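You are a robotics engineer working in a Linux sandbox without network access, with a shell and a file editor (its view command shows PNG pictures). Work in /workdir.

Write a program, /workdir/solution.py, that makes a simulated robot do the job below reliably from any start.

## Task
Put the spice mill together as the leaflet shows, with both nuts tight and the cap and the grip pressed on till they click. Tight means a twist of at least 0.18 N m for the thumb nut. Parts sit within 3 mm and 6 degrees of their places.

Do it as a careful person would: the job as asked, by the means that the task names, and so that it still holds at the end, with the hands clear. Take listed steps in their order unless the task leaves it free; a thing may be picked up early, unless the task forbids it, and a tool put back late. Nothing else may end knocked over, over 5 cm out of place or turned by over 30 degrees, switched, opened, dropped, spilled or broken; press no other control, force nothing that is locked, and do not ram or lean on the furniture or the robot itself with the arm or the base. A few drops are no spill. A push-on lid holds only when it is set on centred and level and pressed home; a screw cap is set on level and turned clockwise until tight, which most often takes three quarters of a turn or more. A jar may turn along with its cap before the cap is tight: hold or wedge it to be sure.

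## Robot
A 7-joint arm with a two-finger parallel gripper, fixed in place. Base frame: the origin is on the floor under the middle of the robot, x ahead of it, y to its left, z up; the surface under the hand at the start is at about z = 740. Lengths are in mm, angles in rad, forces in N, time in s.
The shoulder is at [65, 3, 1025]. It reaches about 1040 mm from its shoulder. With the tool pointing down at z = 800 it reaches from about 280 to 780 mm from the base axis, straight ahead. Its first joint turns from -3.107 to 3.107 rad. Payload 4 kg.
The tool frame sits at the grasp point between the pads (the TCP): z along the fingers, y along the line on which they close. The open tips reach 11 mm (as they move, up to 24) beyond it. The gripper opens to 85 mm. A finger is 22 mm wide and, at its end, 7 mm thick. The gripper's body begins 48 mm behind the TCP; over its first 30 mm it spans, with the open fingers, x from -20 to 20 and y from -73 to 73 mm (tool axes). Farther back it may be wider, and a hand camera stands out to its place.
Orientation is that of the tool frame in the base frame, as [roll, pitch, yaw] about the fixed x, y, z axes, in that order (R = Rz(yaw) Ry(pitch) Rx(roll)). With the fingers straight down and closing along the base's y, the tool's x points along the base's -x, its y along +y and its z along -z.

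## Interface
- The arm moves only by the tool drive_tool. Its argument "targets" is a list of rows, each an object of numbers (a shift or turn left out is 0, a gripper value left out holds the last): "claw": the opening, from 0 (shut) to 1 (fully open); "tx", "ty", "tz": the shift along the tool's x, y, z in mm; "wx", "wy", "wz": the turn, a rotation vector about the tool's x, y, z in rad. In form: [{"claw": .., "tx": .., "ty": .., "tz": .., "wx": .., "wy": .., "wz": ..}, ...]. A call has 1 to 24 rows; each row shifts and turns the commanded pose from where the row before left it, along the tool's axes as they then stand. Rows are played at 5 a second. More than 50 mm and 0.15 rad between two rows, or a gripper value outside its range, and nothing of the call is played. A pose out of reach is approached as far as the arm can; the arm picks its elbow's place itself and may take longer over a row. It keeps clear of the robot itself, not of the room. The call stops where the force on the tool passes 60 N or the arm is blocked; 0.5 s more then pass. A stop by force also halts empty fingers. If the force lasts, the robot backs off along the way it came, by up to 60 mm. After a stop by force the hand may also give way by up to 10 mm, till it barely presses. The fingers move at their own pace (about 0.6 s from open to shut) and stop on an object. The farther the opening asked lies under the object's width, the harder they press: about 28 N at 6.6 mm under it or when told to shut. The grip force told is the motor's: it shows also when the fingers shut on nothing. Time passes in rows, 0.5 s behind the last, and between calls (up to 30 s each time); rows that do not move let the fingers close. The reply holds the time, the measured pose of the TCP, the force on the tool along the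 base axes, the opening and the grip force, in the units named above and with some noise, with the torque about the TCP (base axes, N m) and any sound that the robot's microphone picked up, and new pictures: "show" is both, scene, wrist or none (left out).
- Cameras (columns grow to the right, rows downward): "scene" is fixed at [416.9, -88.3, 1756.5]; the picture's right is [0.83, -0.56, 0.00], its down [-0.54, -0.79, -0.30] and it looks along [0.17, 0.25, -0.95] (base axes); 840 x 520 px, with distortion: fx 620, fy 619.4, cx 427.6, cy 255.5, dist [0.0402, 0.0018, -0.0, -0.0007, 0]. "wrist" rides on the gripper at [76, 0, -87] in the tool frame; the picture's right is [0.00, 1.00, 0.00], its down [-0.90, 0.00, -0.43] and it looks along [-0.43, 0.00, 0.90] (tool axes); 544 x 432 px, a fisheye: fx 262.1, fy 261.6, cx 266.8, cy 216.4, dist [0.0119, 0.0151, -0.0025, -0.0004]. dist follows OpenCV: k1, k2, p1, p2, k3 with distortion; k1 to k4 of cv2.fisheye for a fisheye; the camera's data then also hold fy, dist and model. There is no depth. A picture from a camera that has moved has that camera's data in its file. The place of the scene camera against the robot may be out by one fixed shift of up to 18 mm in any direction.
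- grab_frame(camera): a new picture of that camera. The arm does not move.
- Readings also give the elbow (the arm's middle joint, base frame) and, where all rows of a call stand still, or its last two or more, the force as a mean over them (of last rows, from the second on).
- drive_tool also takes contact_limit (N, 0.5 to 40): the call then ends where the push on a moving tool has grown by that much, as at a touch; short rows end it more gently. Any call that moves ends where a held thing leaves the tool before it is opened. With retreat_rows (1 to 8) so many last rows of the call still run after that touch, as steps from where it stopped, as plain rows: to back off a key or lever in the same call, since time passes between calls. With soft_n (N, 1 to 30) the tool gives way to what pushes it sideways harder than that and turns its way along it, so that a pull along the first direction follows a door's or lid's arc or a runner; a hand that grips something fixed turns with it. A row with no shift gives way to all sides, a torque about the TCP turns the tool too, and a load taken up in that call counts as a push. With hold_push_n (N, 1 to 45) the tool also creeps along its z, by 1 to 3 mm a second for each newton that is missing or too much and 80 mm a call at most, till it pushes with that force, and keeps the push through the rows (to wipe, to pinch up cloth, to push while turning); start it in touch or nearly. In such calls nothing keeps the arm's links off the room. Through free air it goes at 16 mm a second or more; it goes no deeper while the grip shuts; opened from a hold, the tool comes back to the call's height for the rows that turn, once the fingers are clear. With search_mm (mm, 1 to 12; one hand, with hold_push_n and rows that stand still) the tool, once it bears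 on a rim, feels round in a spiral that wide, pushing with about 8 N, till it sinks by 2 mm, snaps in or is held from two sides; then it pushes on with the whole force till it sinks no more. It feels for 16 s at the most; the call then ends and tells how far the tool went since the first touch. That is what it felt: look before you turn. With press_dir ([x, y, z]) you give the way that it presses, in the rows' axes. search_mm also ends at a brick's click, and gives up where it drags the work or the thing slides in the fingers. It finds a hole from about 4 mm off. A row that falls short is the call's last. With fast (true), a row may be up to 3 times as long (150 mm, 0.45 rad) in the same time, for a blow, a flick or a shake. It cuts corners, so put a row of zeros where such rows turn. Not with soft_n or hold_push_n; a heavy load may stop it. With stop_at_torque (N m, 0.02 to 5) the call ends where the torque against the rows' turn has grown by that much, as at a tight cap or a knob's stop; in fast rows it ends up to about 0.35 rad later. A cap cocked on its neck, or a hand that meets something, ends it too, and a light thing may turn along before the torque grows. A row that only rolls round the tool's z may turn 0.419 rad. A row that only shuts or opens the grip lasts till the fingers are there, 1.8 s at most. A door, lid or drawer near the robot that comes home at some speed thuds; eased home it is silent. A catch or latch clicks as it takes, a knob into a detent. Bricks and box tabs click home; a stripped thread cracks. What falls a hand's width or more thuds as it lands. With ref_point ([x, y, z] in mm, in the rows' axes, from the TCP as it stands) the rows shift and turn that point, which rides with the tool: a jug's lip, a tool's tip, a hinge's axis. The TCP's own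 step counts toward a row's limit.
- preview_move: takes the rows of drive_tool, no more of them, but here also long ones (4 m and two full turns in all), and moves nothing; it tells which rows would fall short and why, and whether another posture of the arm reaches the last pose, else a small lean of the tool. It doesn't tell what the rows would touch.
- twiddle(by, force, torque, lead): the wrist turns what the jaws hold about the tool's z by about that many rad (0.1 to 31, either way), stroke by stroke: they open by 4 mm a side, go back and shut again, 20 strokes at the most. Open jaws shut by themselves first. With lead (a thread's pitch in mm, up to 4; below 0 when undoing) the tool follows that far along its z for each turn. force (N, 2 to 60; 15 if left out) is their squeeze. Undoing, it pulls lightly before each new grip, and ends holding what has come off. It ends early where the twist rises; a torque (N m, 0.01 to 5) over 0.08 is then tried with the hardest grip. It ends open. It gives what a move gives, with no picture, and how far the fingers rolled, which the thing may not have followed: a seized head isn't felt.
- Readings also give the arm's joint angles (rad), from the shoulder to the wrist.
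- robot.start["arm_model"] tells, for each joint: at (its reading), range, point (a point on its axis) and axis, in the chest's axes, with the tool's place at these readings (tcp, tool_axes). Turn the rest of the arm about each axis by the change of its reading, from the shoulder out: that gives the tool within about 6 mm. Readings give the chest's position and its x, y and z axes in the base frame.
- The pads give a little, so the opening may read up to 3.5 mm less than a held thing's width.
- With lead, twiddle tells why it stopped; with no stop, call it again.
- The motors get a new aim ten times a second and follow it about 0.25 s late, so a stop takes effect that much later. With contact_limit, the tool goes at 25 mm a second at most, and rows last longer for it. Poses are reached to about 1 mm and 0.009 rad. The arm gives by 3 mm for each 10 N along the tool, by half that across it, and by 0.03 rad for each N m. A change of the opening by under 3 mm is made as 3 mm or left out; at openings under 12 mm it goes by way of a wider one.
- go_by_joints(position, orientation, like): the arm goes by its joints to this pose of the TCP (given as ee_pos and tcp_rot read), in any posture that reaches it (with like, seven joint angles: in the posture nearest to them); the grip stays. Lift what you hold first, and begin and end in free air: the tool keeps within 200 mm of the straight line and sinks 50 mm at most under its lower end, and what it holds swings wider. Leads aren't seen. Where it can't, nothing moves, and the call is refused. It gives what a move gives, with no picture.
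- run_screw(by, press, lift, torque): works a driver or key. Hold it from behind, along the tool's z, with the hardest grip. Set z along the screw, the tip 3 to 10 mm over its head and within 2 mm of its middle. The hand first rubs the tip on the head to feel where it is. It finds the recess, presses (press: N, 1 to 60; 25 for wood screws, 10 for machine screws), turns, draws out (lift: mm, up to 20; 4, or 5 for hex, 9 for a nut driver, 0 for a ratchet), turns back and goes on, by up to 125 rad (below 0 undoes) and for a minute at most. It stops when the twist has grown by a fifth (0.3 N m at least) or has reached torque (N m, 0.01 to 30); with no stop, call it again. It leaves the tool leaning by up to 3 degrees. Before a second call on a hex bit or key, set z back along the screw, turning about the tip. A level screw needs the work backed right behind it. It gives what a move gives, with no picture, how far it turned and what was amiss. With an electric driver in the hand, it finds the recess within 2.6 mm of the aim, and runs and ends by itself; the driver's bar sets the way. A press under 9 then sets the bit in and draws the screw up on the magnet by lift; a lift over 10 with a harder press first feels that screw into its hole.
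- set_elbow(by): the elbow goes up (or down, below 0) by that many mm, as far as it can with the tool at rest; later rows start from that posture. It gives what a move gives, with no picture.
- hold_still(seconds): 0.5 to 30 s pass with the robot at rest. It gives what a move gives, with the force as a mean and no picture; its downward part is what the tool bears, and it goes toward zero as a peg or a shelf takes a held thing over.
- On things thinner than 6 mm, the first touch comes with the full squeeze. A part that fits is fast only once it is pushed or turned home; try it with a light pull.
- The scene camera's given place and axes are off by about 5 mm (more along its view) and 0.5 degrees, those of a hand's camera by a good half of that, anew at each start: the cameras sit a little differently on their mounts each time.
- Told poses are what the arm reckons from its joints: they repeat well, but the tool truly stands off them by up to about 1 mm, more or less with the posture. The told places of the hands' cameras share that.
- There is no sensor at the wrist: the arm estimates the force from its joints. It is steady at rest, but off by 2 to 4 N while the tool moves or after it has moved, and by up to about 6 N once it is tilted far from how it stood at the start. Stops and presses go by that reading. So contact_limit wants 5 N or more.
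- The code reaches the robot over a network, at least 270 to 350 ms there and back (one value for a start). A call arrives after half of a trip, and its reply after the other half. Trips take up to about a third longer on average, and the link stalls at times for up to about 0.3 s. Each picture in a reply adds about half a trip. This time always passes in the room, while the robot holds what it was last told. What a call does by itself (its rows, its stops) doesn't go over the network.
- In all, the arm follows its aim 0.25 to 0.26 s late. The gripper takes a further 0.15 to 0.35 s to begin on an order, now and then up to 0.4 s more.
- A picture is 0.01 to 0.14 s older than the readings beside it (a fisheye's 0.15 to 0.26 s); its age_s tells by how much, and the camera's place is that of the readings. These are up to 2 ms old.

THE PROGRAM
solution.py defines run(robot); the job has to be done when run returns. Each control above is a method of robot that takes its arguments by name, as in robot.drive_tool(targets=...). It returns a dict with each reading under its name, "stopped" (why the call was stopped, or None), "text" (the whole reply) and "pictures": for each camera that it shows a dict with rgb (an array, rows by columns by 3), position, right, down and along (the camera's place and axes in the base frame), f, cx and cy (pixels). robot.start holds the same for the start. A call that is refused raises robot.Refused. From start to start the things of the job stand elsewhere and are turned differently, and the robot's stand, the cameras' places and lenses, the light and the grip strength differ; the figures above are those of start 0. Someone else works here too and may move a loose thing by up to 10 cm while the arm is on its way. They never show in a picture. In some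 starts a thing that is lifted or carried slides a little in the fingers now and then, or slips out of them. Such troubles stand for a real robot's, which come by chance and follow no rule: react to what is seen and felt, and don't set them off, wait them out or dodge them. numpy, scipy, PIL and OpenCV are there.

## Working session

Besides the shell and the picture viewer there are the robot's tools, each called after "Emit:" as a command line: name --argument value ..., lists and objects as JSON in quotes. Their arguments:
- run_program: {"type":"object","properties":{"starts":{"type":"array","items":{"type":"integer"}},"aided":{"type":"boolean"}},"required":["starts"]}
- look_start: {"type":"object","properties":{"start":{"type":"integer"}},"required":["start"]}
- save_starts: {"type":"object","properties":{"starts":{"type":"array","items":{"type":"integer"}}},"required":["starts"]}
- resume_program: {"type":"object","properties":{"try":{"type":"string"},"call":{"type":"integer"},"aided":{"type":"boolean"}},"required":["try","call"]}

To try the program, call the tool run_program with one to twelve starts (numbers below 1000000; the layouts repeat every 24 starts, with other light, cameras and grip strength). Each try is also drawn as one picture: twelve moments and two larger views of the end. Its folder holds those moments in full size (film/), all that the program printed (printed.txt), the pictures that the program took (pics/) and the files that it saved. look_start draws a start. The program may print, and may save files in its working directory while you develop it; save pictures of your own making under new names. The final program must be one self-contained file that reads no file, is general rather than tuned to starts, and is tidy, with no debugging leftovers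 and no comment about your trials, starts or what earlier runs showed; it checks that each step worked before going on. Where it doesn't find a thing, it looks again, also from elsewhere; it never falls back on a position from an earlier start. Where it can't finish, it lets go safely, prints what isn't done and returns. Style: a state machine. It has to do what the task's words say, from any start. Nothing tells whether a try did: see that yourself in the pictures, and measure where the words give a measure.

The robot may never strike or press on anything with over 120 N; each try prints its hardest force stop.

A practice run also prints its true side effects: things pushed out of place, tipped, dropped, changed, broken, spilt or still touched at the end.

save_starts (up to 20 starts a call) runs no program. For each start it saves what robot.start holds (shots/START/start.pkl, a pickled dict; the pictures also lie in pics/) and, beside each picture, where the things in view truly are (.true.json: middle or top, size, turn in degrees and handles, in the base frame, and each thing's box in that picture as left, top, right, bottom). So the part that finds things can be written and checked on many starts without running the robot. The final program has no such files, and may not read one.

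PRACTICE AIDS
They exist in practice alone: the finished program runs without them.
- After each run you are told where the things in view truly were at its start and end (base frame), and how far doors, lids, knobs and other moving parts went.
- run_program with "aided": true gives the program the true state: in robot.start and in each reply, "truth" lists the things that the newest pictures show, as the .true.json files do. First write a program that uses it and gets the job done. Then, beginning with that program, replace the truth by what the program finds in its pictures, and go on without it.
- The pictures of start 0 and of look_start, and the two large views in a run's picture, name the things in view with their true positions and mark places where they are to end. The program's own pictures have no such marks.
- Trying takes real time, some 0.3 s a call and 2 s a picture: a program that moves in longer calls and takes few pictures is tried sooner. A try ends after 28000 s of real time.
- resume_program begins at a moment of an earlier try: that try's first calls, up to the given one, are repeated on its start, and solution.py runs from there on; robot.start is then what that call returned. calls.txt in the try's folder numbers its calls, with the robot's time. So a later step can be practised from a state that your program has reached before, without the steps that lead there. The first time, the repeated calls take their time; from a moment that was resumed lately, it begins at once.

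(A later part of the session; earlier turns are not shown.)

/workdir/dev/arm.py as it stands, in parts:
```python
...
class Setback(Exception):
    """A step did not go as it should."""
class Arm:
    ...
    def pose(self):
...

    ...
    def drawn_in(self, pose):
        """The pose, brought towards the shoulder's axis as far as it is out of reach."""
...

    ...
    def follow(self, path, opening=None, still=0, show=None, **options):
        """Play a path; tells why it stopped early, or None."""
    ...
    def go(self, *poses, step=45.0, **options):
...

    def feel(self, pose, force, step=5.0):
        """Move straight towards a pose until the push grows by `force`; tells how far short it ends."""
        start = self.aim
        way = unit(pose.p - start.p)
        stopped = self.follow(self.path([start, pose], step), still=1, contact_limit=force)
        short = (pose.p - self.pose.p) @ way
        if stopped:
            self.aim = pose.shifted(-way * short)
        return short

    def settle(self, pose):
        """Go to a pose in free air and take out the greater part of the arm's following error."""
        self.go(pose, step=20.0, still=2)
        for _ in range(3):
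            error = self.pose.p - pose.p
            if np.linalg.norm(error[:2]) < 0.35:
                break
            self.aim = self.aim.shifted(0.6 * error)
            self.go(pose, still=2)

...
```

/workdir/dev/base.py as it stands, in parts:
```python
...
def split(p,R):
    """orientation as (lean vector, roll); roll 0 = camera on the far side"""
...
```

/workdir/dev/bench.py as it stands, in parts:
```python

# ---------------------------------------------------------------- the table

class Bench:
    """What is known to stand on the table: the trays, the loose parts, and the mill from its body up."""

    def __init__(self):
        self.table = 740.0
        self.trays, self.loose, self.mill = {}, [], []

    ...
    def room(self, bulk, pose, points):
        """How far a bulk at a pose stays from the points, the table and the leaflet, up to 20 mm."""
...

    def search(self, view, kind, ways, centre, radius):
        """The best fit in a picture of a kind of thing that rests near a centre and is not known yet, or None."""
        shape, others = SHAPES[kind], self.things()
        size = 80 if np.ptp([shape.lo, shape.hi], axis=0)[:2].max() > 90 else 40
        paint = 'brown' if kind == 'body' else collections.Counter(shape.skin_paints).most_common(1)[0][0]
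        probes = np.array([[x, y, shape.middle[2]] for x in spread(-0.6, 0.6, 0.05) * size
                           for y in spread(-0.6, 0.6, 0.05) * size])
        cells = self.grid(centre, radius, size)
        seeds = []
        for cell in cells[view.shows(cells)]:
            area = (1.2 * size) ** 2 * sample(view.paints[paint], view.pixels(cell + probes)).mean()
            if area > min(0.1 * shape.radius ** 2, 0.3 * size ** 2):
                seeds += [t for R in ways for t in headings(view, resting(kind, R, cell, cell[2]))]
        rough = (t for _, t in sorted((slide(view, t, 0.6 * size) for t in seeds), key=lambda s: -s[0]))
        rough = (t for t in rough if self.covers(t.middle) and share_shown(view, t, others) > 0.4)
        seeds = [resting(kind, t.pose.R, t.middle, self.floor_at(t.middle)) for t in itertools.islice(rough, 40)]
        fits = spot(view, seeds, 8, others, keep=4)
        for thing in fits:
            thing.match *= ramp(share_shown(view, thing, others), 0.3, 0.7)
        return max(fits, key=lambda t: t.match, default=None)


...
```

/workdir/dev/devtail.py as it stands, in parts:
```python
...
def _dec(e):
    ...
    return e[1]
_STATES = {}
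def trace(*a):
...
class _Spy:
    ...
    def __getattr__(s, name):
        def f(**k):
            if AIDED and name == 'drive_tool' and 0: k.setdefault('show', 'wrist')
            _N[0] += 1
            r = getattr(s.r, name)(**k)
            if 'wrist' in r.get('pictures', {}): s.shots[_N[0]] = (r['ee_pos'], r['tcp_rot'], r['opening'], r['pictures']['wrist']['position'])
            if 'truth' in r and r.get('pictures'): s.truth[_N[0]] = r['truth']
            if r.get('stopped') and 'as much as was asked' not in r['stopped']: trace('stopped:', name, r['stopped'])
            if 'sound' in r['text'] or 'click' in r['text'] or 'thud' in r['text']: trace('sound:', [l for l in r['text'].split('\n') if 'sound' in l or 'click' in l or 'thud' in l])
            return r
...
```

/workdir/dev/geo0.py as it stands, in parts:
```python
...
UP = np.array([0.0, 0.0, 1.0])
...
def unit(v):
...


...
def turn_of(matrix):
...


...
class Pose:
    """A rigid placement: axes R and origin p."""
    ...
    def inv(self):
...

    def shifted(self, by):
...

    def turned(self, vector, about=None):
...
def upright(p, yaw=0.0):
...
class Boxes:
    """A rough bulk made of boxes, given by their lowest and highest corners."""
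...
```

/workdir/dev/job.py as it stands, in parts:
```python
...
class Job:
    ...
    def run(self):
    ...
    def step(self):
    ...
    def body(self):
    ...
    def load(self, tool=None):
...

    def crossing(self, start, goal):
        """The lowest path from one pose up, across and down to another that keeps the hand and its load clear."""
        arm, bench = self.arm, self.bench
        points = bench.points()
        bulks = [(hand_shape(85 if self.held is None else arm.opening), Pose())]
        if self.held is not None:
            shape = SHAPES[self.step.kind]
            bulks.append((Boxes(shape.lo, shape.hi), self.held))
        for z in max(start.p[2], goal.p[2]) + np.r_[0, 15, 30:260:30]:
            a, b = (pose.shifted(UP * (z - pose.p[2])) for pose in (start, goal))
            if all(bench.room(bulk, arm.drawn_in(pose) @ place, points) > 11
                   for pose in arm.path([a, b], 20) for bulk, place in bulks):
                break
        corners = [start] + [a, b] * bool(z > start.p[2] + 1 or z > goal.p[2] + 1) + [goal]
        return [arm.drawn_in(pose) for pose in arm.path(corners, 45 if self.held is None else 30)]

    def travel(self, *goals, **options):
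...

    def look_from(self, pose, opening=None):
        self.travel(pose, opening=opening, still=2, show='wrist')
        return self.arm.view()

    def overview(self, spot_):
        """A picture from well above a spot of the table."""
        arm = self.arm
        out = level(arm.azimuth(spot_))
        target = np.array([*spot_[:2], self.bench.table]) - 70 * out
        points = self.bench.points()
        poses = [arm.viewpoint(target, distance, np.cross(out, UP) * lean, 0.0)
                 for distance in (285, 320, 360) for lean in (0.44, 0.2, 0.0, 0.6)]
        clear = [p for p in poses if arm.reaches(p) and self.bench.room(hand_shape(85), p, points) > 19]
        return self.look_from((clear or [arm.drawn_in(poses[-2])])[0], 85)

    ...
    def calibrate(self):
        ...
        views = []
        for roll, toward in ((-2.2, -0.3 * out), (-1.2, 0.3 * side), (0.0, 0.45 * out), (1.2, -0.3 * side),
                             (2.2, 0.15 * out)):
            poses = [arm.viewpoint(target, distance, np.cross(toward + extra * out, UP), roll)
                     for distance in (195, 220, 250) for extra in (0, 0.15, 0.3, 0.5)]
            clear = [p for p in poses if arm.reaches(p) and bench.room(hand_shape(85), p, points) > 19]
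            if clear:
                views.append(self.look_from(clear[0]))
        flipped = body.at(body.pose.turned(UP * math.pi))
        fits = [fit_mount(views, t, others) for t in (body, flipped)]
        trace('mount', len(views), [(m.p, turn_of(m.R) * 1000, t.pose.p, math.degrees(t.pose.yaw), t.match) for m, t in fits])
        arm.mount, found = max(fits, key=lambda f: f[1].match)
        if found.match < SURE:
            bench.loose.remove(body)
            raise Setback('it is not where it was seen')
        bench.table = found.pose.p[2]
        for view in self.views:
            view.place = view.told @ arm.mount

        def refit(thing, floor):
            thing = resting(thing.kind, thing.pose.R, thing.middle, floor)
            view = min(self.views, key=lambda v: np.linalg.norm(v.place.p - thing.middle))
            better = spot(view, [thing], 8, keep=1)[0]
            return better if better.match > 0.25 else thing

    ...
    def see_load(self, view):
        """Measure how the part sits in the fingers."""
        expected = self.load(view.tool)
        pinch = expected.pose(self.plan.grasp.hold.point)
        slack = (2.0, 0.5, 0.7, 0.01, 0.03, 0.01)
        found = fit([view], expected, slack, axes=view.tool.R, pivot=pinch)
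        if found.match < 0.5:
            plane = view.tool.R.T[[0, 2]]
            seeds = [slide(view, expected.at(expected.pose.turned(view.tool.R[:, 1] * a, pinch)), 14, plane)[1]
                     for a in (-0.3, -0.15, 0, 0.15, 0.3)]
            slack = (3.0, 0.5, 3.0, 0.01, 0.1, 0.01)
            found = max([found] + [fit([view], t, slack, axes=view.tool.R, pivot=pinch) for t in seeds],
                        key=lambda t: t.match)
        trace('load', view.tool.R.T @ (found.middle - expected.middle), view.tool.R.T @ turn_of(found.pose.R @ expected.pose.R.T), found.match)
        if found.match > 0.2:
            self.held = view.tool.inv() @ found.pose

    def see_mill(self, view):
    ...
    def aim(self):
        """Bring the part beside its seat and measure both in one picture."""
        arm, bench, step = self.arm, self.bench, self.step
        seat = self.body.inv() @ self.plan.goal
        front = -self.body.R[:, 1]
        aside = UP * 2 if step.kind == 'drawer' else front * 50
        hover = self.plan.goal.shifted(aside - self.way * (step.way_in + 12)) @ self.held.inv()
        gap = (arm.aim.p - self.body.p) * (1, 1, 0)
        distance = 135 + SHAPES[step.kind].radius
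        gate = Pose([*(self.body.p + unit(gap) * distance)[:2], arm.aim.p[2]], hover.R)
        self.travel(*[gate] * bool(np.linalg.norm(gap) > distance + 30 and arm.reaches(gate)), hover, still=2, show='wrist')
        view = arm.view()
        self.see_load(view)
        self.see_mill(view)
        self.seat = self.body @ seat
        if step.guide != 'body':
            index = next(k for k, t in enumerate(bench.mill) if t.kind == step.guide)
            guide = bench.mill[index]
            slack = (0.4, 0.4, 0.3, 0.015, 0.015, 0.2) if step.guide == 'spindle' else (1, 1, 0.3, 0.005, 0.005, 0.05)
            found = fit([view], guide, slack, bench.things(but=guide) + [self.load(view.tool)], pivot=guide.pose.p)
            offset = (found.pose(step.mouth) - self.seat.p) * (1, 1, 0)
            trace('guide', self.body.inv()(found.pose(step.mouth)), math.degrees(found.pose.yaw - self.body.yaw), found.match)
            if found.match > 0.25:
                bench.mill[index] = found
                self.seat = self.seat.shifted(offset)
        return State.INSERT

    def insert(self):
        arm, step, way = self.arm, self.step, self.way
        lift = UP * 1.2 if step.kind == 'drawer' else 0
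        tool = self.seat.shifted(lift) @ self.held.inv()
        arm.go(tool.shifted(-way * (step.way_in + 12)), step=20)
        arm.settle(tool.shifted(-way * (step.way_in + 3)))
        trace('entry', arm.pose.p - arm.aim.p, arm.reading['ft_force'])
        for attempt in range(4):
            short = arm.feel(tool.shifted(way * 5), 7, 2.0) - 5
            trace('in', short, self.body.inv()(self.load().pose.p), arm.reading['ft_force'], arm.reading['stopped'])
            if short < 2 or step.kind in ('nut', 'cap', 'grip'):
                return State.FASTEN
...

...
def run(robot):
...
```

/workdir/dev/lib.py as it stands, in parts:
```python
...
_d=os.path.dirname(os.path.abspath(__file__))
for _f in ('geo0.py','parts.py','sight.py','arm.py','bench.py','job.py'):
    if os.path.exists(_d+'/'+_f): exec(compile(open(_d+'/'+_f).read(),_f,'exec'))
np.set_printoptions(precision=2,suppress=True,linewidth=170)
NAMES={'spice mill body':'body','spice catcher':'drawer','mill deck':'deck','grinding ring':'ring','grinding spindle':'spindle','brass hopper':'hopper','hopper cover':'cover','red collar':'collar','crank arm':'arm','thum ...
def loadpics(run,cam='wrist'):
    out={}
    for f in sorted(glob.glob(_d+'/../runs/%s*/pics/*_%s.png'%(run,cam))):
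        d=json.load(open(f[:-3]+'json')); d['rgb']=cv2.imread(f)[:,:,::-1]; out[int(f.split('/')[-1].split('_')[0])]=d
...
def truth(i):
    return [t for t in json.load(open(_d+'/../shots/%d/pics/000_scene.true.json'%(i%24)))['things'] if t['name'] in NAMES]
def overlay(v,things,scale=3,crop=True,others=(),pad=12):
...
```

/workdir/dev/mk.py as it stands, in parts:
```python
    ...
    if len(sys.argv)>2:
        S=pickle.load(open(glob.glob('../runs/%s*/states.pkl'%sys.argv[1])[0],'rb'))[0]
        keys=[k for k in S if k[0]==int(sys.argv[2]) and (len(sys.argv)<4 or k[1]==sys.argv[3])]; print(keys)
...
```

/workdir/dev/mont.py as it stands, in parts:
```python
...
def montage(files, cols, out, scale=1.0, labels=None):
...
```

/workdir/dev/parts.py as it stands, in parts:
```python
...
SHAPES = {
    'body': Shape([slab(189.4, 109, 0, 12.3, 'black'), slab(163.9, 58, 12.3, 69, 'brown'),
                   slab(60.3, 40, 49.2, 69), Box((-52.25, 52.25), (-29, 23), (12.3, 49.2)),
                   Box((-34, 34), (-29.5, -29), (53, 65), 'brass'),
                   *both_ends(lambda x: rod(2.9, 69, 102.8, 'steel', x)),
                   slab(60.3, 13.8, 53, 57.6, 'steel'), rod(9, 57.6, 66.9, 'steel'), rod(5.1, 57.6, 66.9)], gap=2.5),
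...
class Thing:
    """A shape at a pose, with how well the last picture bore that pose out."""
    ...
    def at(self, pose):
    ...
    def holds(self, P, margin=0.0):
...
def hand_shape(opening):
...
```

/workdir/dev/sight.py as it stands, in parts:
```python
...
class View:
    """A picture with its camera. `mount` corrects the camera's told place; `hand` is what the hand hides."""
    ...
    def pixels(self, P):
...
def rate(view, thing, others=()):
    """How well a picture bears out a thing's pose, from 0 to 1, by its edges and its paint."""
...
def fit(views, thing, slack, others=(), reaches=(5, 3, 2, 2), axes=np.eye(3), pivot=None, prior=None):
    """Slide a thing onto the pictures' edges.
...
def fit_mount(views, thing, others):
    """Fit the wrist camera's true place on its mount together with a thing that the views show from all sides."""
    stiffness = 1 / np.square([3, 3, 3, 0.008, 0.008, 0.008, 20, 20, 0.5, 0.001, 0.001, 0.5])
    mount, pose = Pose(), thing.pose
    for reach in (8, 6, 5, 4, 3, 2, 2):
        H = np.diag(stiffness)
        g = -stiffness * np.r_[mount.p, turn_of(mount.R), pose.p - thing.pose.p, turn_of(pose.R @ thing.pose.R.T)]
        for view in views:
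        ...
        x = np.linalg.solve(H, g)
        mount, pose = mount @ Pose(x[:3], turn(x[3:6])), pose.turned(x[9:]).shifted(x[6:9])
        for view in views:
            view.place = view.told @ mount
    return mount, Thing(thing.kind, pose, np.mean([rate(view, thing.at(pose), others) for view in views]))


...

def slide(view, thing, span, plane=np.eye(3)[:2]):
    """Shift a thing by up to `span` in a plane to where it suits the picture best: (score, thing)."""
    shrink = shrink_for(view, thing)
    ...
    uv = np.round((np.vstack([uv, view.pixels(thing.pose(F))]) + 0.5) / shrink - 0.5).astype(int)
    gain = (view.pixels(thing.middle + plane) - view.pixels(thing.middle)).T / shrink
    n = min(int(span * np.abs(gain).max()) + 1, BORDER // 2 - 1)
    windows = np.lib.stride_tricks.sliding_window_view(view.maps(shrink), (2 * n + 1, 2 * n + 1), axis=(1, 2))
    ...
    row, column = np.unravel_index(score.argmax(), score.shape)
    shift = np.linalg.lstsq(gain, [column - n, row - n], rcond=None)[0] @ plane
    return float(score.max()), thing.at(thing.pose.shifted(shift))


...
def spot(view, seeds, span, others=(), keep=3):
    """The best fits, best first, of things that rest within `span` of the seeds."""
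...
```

Emit:
run_program --starts '[3]' --aided true

```text
start 3: the program ran to its end; ended at 129 s after 36 calls; force stops 0; side effects: none; picture: runs/007_start3/film.png
truly, at the start (base frame, mm): spice mill body middle [594.0, 14.0, 792.0], turned -13.0 degrees; spice catcher middle [660.0, 342.0, 762.0], turned -88.0 degrees; mill deck middle [758.0, 305.0, 756.0], turned -88.0 degrees; grinding ring middle [578.0, 240.0, 755.0], turned -88.0 degrees; grinding spindle middle [663.0, 232.0, 805.0], turned -88.0 degrees; brass hopper middle [748.0, -216.0, 767.0], turned -90.0 degrees; hopper cover middle [659.0, -156.0, 750.0], turned -90.0 degrees; red collar middle [658.0, -236.0, 750.0], turned -90.0 degrees; crank arm middle [567.0, -174.0, 756.0], turned -90.0 degrees; thumb nut middle [573.0, 380.0, 752.0], turned -88.0 degrees; thumb nut middle [575.0, 318.0, 752.0], turned -88.0 degrees; spindle cap middle [658.0, -296.0, 753.0], turned -90.0 degrees; crank grip middle [493.0, -216.0, 753.0], turned 60.0 degrees; teal mill tray middle [666.0, 303.0, 749.0], turned -88.0 degrees
truly, at the end (base frame, mm): spice mill body middle [623.0, 48.0, 792.0], turned -85.0 degrees; spice catcher middle [542.0, 42.0, 762.0], turned -84.0 degrees; mill deck middle [758.0, 305.0, 756.0], turned -88.0 degrees; grinding ring middle [578.0, 240.0, 755.0], turned -88.0 degrees; grinding spindle middle [662.0, 232.0, 805.0], turned -87.0 degrees; brass hopper middle [748.0, -216.0, 767.0], turned -90.0 degrees; hopper cover middle [659.0, -156.0, 750.0], turned -90.0 degrees; red collar middle [658.0, -236.0, 750.0], turned -90.0 degrees; crank arm middle [567.0, -174.0, 756.0], turned -90.0 degrees; thumb nut middle [573.0, 380.0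, 752.0], turned -88.0 degrees; thumb nut middle [575.0, 318.0, 752.0], turned -88.0 degrees; spindle cap middle [658.0, -296.0, 753.0], turned -90.0 degrees; crank grip middle [493.0, -216.0, 753.0], turned 60.0 degrees; blue mill tray middle [656.0, -216.0, 746.0], turned -90.0 degrees; teal mill tray middle [666.0, 303.0, 749.0], turned -88.0 degrees; spice mill leaflet middle [927.0, 30.0, 873.0], turned -90.0 degrees
spice catcher: the body is not where it stood
```

```bash
cd /workdir; cat runs/007_start3/trace.txt | cut -c1-420; ls runs/007_start3/pics | grep png | tr '\n' ' '
```

```text
[0] == ORIENT body t=0 cpu=0
[1] trays (([670.91 312.16 740.02], 0.61), ([ 664.24 -209.17  740.02], 0.54))
[1] == SURVEY body t=8 cpu=1
[4] search body ([595.93  13.64 791.72], 0.78, 0.00)
[4] search deck ([760.2  304.47 755.75], 0.91, 0.00)
[4] search hopper ([ 751.04 -218.43  766.83], 0.73, 0.00)
[4] search drawer ([665.08 343.37 761.64], 0.72, 0.00)
[4] search ring ([580.93 240.46 754.64], 0.88, 0.00)
[4] search cover ([ 659.85 -157.42  749.6 ], 0.77, 0.00)
[4] search arm ([ 567.21 -175.22  755.62], 0.75, 0.00)
[4] search spindle ([667.84 235.63 804.58], 0.66, 0.00)
[4] search grip ([ 494.37 -216.43  753.36], 0.60, 1.36)
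[4] search nut ([578.96 319.02 751.84], 0.82, 0.00)
[4] search nut ([576.92 318.44 751.84], 0.92, 0.00)
[4] search collar ([ 658.65 -237.67  749.43], 0.89, 0.00)
[4] search cap ([ 659.74 -297.81  753.11], 0.82, 0.00)
[4] == CALIBRATE body t=17 cpu=19
[9] mount 5 (([ 0.01  1.57 -0.24], [-0.76  1.83 -1.96], [594.6   12.94 741.25], -13.53, 0.68), ([ 0.09  1.63 -0.32], [-0.33  1.52 -1.74], [594.57  12.92 741.24], 166.46, 0.64))
[9] bench ((teal tray, [667.2  300.89 747.28], 0.53), (blue tray, [ 659.1  -217.38  747.47], 0.52), (body, [594.6   12.92 792.65], 0.68), (deck, [758.37 303.45 756.82], 0.93), (hopper, [ 748.73 -217.91  767.96], 0.74), (drawer, [661.15 341.07 762.89], 0.77), (ring, [577.54 238.75 755.87], 0.82), (cover, [ 659.4  -156.85  750.89], 0.62), (arm, [ 566.5  -174.76  756.9 ], 0.65), (spindle, [664.31 229.59 805.86], 0.54), 
[9] == LOCATE body t=53 cpu=21
[10] close [594.71  13.18 793.01] [0.11 0.26 0.36] -13.48 0.01 0.74
[10] == PICK body t=61 cpu=21
[10] grasp [594.71  13.18 802.34] ([ 0. -0.  0.], -0.26) 76 True ([-0. -0.  0.], -1.57)
[13] closed 0.86 [-1.2  -0.    0.86] 57.90 21.50 (-0.40, 4.50, 4.70)
[14] == SET_DOWN body t=71 cpu=22
[15] load [ 0.49 -0.28  0.45] [-0.01  0.01  0.  ] 0.72
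[17] down 7.01 (-0.90, 0.60, -13.70)
[19] body [564.16  42.42 741.43] [-0.28 -0.14  0.18] 0.77
[19] == LOCATE spice catcher t=85 cpu=22
[20] close [661.71 340.83 763.09] [ 0.57 -0.25  0.2 ] -88.20 0.02 0.64
[20] == PICK spice catcher t=90 cpu=22
[20] grasp [628.17 339.77 782.39] ([ 0.   -0.08  0.  ], -0.51) 35.50 False ([ 0.01 -0.08  0.  ], 0.00)
[23] closed -1.41 [ 1.03 -0.   -1.41] 17.90 22.10 (1.00, 1.80, 2.20)
[24] == AIM spice catcher t=98 cpu=22
[26] load [-536.55    0.98 1376.03] [-0.   -0.01  0.  ] 0.17
[26] mill [564.57  42.16 741.35] [ 0.41 -0.27 -0.08] 0.02 0.56
[26] == INSERT spice catcher t=107 cpu=22
[31] entry [-0.66  0.19 -0.61] (-10.80, -1.90, -4.00)
[33] in -5.64 [-1.05  1.22 11.4 ] (-11.60, -0.20, -2.60) None
[33] == FASTEN spice catcher t=123 cpu=22
[35] == CHECK spice catcher t=127 cpu=22
[35] mill [565.21  42.47 741.37] [0.64 0.31 0.01] -0.53 0.02
[35] SETBACK the body is not where it stood
[35] == RECOVER spice catcher t=127 cpu=22
000_scene.png 000_wrist.png 003_wrist.png 004_wrist.png 006_wrist.png 007_wrist.png 009_wrist.png 010_wrist.png 012_wrist.png 013_wrist.png 015_wrist.png 022_wrist.png 028_wrist.png 029_wrist.png 038_wrist.png 049_wrist.png 051_scene.png 051_wrist.png 
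```

```bash
cd /workdir/dev; cat >> lib.py <<'E'
exec(open(_d+'/devtail.py').read().split('_STATES = {}')[0].replace('np.set_printoptions','(lambda **k:0)'))
class Run:
    def __init__(s,name):
        s.dir=glob.glob(_d+'/../runs/%s'%name)[0]; s.states,s.shots,s.truth=pickle.load(open(s.dir+'/states.pkl','rb'))
        s.files={}
        for f in sorted(glob.glob(s.dir+'/pics/*_wrist.json')):
            if f.endswith('true.json'): continue
            d=json.load(open(f))
            for n,sh in s.shots.items():
                if np.allclose(sh[3],d['position'],atol=0.06) and n not in s.files: s.files[n]=f; break
    def state(s,n):
        k=[k for k in s.states if k[0]<=n][-1]; return _dec(s.states[k])
    def view(s,n,mount=None):
        d=json.load(open(s.files[n])); d['rgb']=cv2.imread(s.files[n][:-4]+'png')[:,:,::-1]
        v=View(d,mount or s.state(n+3)['arm']['mount']); p,r,o,_=s.shots[n]
        v.tool=Pose(p,Rotation.from_euler('xyz',r).as_matrix()); v.hand=hand_shape(int(np.clip(round(o),0,85))); return v
    def true(s,n):
        return [t for t in s.truth[n] if t['name'] in NAMES]
E
cat > t4.py <<'E'
from lib import *
r=Run('007_start3'); print(r.files.keys())
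st=r.state(24); v=r.view(26); t=Thing('drawer',v.tool@st['job']['held'])
f=fit([v],t,(2,.5,.7,.01,.03,.01),axes=v.tool.R); print(f.match,v.tool.R.T@(f.middle-t.middle),rate(v,t))
print([x for x in r.true(26) if x['name']=='spice catcher'], f.middle)
montage([overlay(v,[f]+st['bench']['mill'],2,False),overlay(r.view(35),st['bench']['mill'],2,False)],2,'m1.png',0.8)
E
python t4.py
```

```text
dict_keys([2, 3, 4, 5, 6, 7, 8, 9, 10, 15, 19, 20, 26, 35, 36])
0.0802294567169568 [ 0.61 -0.11 -0.34] 0.045667949199700186
[{'name': 'spice catcher', 'centre': [490.0, 34.0, 789.0], 'size': [102.0, 69.0, 34.0], 'yaw': -92.0, 'tilt': 41, 'foot_top_z': [746.0, 833.0]}] [490.03  34.23 771.05]
```

View /workdir/dev/m1.png

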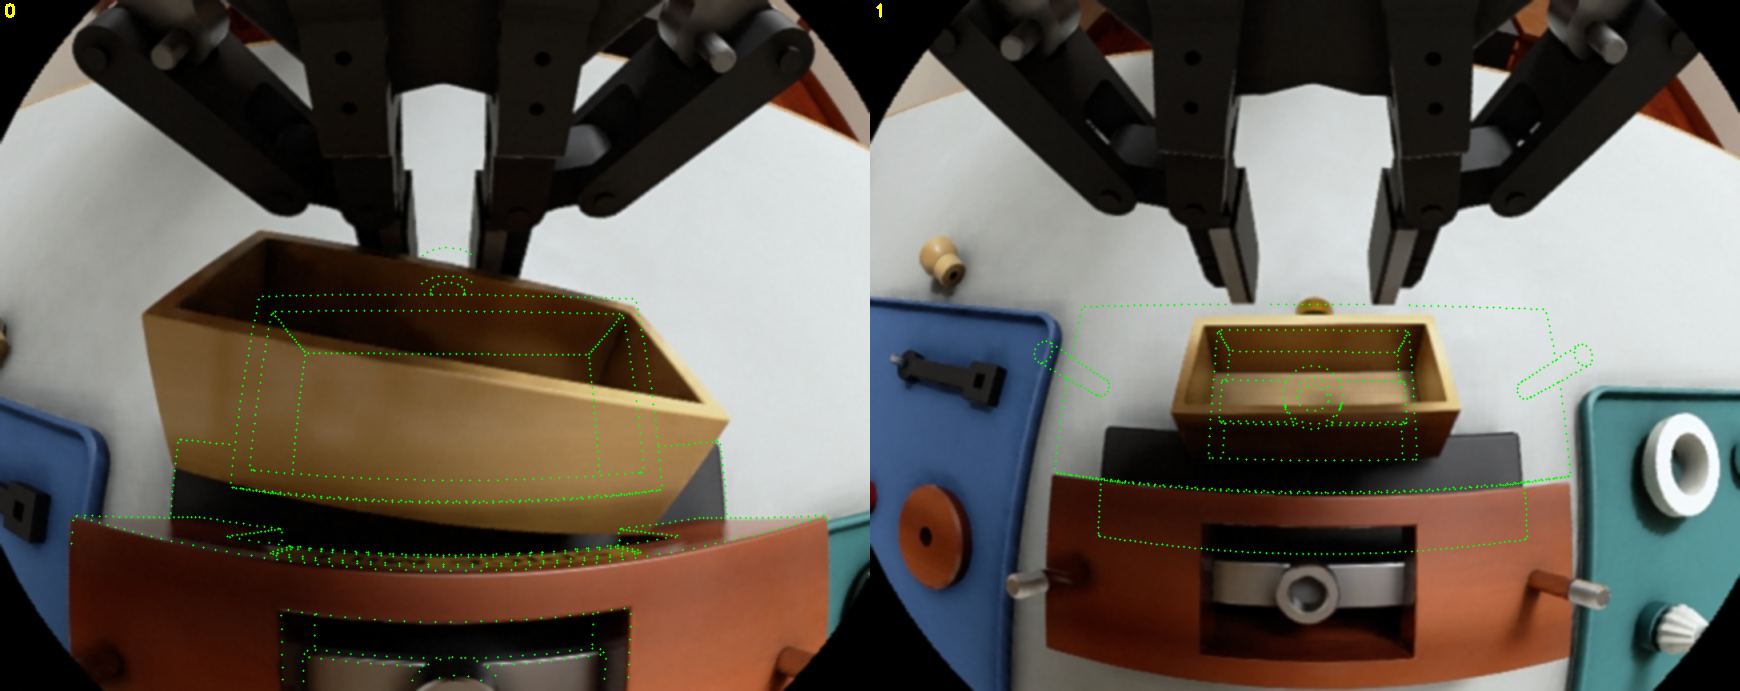

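```bash
cd /workdir; ls runs/007_start3/film; tail -18 runs/007_start3/calls.txt | tr '\n' ';'; cd dev; python -c "
from mont import *
import glob
fs=sorted(glob.glob('../runs/007_start3/film/*'))
im=[cv2.imread(f) for f in fs]; print(im[0].shape)
montage(im[8:12],2,'m1.png',1.0,[f.split('/')[-1] for f in fs[8:12]])"
```

```text
00_0s.png
01_14s.png
02_39s.png
03_53s.png
04_61s.png
05_75s.png
06_81s.png
07_95s.png
08_105s.png
09_121s.png
10_127s.png
11_129s.png
19 85.2 s drive_tool;20 89.6 s drive_tool;21 92.3 s drive_tool;22 95.2 s drive_tool;23 96.9 s drive_tool;24 98.4 s drive_tool;25 104.9 s drive_tool;26 107.4 s drive_tool;27 108.9 s drive_tool;28 110.3 s drive_tool;29 111.9 s drive_tool;30 113.4 s drive_tool;31 114.9 s drive_tool;32 120.6 s drive_tool;33 122.9 s drive_tool;34 124.8 s drive_tool;35 127.0 s drive_tool;36 128.5 s drive_tool;(400, 640, 3)
```

View /workdir/dev/m1.png

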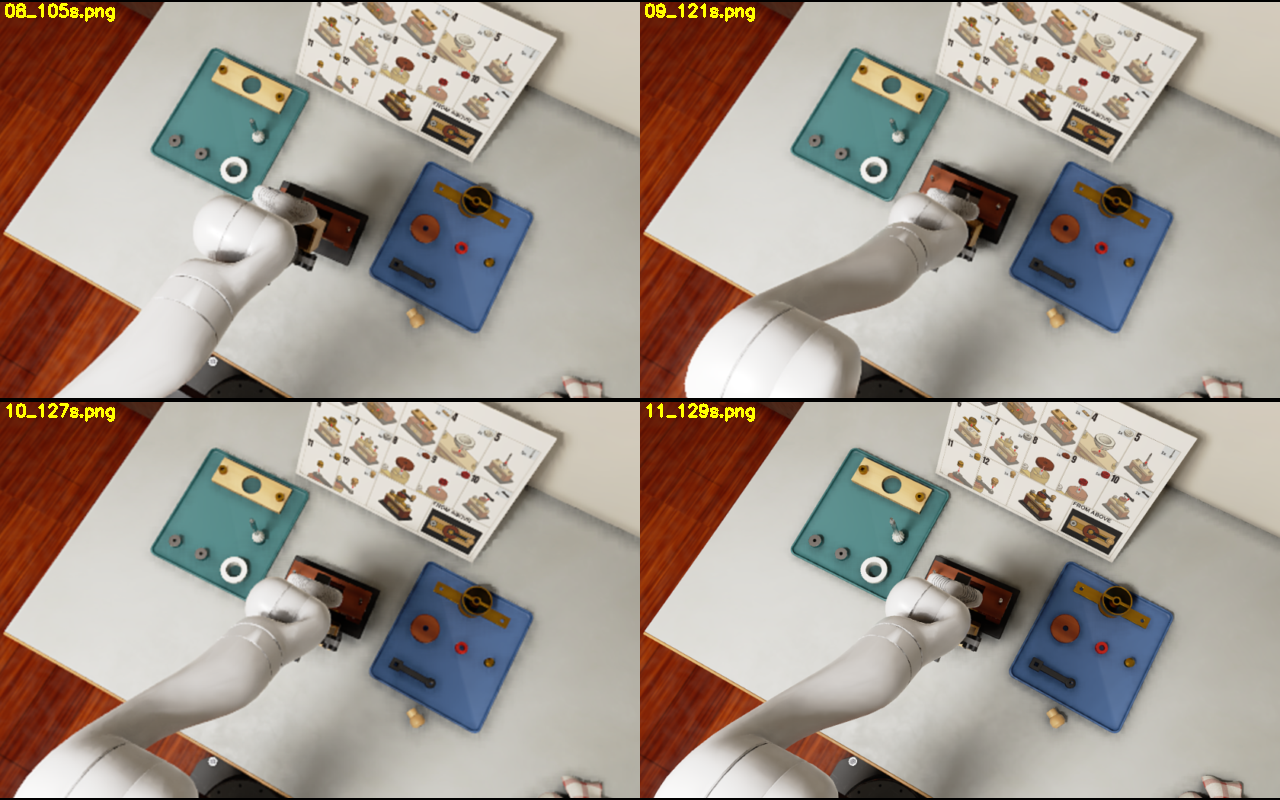

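```bash
cd /workdir/dev; cat > ed.py <<'E'
def sub(f,a,b,n=1):
    s=open(f).read(); assert s.count(a)>=1,(f,a[:60]); assert n==0 or s.count(a)==n,(f,a[:60],s.count(a)); open(f,'w').write(s.replace(a,b))
def between(f,a,b,new):
    s=open(f).read(); i=s.index(a); j=s.index(b,i); open(f,'w').write(s[:i]+new+s[j:])
E
python - <<'E'
from ed import *
between('job.py','    def crossing(','    def look_from','''    def travel(self, goal, **options):
        """Go to a pose over whatever stands in between; a load is kept as low as it can be."""
        arm, bench = self.arm, self.bench
        points = bench.points()
        bulks = [(hand_shape(85 if self.held is None else arm.opening), Pose())]
        if self.held is not None:
            shape = SHAPES[self.step.kind]
            bulks.append((Boxes(shape.lo, shape.hi), self.held))

        def raised(pose, z):
            return arm.drawn_in(pose.shifted(UP * (z - pose.p[2])))

        def clear_height(pose, lowest):
            return next((z for z in lowest + np.arange(0, 300, 12)
                         if all(bench.room(bulk, raised(pose, z) @ place, points) > 11 for bulk, place in bulks)),
                        lowest + 300)

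        line = [arm.aim] + arm.path([arm.aim, raised(goal, arm.aim.p[2])], 22)
        ends = arm.aim.p[2], goal.p[2]
        z = np.array([clear_height(pose, max(ends) if self.held is None else min(ends)) for pose in line])
        z[0], z[-1] = max(z[0], ends[0]), max(z[-1], ends[1])
        z = np.max([z, np.r_[z[1:], z[-1]], np.r_[z[0], z[:-1]]], axis=0)
        z = np.minimum(np.maximum.accumulate(z), np.maximum.accumulate(z[::-1])[::-1])
        if self.held is None:
            line, z = [line[0], line[-1]], [z.max()] * 2
        corners = [arm.aim] + [raised(pose, height) for pose, height in zip(line, z)] + [goal]
        arm.run([arm.drawn_in(pose) for pose in arm.path(corners, 45 if self.held is None else 25)], **options)

''')
between('job.py',"        aside = UP * 2 if","        self.see_load(view)\n        self.see_mill","""        aside = UP * 12 if step.kind == 'drawer' else front * 50
        view = self.look_from(self.plan.goal.shifted(aside - self.way * (step.way_in + 12)) @ self.held.inv())
""")
between('job.py',"        if found.match < 0.5:\n            plane","        trace('load'","""        if found.match < 0.5:
            seeds = [expected.at(expected.pose.turned(view.tool.R[:, 1] * a, pinch).shifted(view.tool.R @ (x, 0, z)))
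                     for a in np.arange(-4, 5) * 0.15 for x in (-6, -3, 0, 3, 6) for z in (-3, 0, 3, 6, 9)]
            seeds = sorted(seeds, key=lambda t: -slide(view, t, 0)[0])[:6]
            slack = (3.0, 0.5, 3.0, 0.01, 0.1, 0.01)
            fits = [fit([view], t, slack, axes=view.tool.R, pivot=pinch) for t in seeds]
            found = max([found] + [t for t in fits if t.match > found.match + 0.08], key=lambda t: t.match)
""")
sub('job.py',"""        if found.match > 0.2:
            self.held = view.tool.inv() @ found.pose
""","""        if found.match < 0.2:
            raise Setback('it cannot be made out in the fingers')
        self.held = view.tool.inv() @ found.pose
""")
sub('job.py',"""        arm.go(tool.shifted(-way * (step.way_in + 12)), step=20)
""","""        if arm.feel(tool.shifted(-way * (step.way_in + 12)), 8, 10) > 3:
            raise Setback('something is in its way')
""")
sub('sight.py',"""    gain = (view.pixels(thing.middle + plane) - view.pixels(thing.middle)).T / shrink
""","""    gain = (view.pixels(thing.middle + np.eye(3)[:2]) - view.pixels(thing.middle)).T / shrink
""")
sub('sight.py',"def slide(view, thing, span, plane=np.eye(3)[:2]):","def slide(view, thing, span):")
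sub('sight.py',"by up to `span` in a plane to","by up to `span` over the table to")
sub('sight.py',"shift = np.linalg.lstsq(gain, [column - n, row - n], rcond=None)[0] @ plane","shift = np.r_[np.linalg.solve(gain, [column - n, row - n]), 0]")
sub('sight.py',"20, 20, 0.5, 0.001, 0.001, 0.5])\n    mount","20, 20, 0.01, 0.0001, 0.0001, 0.5])\n    mount")
sub('bench.py',"""        fits = spot(view, seeds, 8, others, keep=4)
""","""        fits = [t for t in spot(view, seeds, 8, others, keep=4)
                if not any(other.holds(t.points, 1.5).mean() > 0.04 for other in others)]
""")
sub('bench.py',"        self.table = 740.0\n","")
sub('bench.py',"self.table","TABLE",0)
sub('bench.py',"# ---------------------------------------------------------------- the table\n","# ---------------------------------------------------------------- the table\n\nTABLE = 740.0\n\n")
sub('job.py',"        bench.table = found.pose.p[2]\n","")
sub('job.py',"self.bench.table","TABLE"); sub('job.py',"bench.table","TABLE")
sub('job.py',"        flipped = body.at(body.pose.turned(UP * math.pi))\n        fits = [fit_mount(views, t, others) for t in (body, flipped)]",
"        fits = [fit_mount(views, body.at(upright([*body.pose.p[:2], TABLE], body.pose.yaw + a)), others)\n                for a in (0, math.pi)]")
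sub('sight.py',"""    for reach in (8, 6, 5, 4, 3, 2, 2):
        H = np.diag(stiffness)
""","""    for reach in (8, 6, 5, 4, 3, 2, 2, None):
        for view in views:
            view.place = view.told @ mount
        if reach is None:
            break
        H = np.diag(stiffness)
""")
sub('sight.py',"""pose.turned(x[9:]).shifted(x[6:9])
        for view in views:
            view.place = view.told @ mount
""","""pose.turned(x[9:]).shifted(x[6:9])
""")
between('arm.py',"    def feel(","    def settle",'''    def feel(self, pose, force, step=5.0):
        """Move straight towards a pose until the push has grown by `force`; tells how far short it ends."""
        way, before = unit(pose.p - self.aim.p), np.array(self.reading['ft_force'])
        path = self.path([self.aim, pose], step)
        for first in range(0, len(path), 23):
            stopped = self.follow(path[first:first + 23], still=1, contact_limit=force)
            if stopped or (before - self.reading['ft_force']) @ way > force:
                break
        short = (pose.p - self.pose.p) @ way
        if stopped:
            self.aim = Pose(pose.p - way * short, min(path, key=lambda p: np.linalg.norm(p.p - self.pose.p)).R)
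        return short

''')
E
python mk.py; cat > t5.py <<'E'
from lib import *
r=Run('007_start3'); st=r.state(4); b=[t for t in st['bench']['loose'] if t.kind=='body'][0]; o=[t for t in st['bench']['loose'] if t is not b]
V=[r.view(n,Pose()) for n in (5,6,7,8,9)]
for a in (0,math.pi):
    m,t=fit_mount(V,b.at(upright([*b.pose.p[:2],740],b.pose.yaw+a)),o); print(m.p,turn_of(m.R)*1000,t.pose.p,t.match,[round(rate(v,t,o),2) for v in V])
montage([overlay(v,[t],1,False) for v in V],3,'m1.png')
E
python t5.py
```

```text
[0.19 1.22 0.61] [ 1.23  0.89 -1.93] [594.87  13.02 740.  ] 0.612758910913756 [0.47, 0.69, 0.7, 0.55, 0.64]
[0.25 0.67 0.76] [-2.15  0.91 -2.65] [594.7   12.99 740.  ] 0.5883797734123927 [0.56, 0.63, 0.72, 0.45, 0.59]
```

Emit:
run_program --starts '[3]' --aided true

```text
start 3: the program ran to its end; ended at 109 s after 27 calls; force stops 0; side effects: mill drawer is still touched; picture: runs/008_start3/film.png
truly, at the start (base frame, mm): spice mill body middle [594.0, 14.0, 792.0], turned -13.0 degrees; spice catcher middle [660.0, 342.0, 762.0], turned -88.0 degrees; mill deck middle [758.0, 305.0, 756.0], turned -88.0 degrees; grinding ring middle [578.0, 240.0, 755.0], turned -88.0 degrees; grinding spindle middle [663.0, 232.0, 805.0], turned -88.0 degrees; brass hopper middle [748.0, -216.0, 767.0], turned -90.0 degrees; hopper cover middle [659.0, -156.0, 750.0], turned -90.0 degrees; red collar middle [658.0, -236.0, 750.0], turned -90.0 degrees; crank arm middle [567.0, -174.0, 756.0], turned -90.0 degrees; thumb nut middle [573.0, 380.0, 752.0], turned -88.0 degrees; thumb nut middle [575.0, 318.0, 752.0], turned -88.0 degrees; spindle cap middle [658.0, -296.0, 753.0], turned -90.0 degrees; crank grip middle [493.0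, -216.0, 753.0], turned 60.0 degrees; teal mill tray middle [666.0, 303.0, 749.0], turned -88.0 degrees
truly, at the end (base frame, mm): spice mill body middle [564.0, 44.0, 792.0], turned -85.0 degrees; spice catcher middle [488.0, 36.0, 779.0], turned -84.0 degrees; mill deck middle [758.0, 305.0, 756.0], turned -88.0 degrees; grinding ring middle [578.0, 240.0, 755.0], turned -88.0 degrees; grinding spindle middle [663.0, 232.0, 805.0], turned -88.0 degrees; brass hopper middle [748.0, -216.0, 767.0], turned -90.0 degrees; hopper cover middle [659.0, -156.0, 750.0], turned -90.0 degrees; red collar middle [658.0, -236.0, 750.0], turned -90.0 degrees; crank arm middle [567.0, -174.0, 756.0], turned -90.0 degrees; thumb nut middle [573.0, 380.0, 752.0], turned -88.0 degrees; thumb nut middle [575.0, 318.0, 752.0], turned -88.0 degrees; spindle cap middle [658.0, -296.0, 753.0], turned -90.0 degrees; crank grip middle [493.0, -216.0, 753.0], turned 60.0 degrees; blue mill tray middle [656.0, -216.0, 746.0], turned -90.0 degrees; teal mill tray middle [666.0, 303.0, 749.0], turned -88.0 degrees
spice catcher: it cannot be made out in the fingers
```

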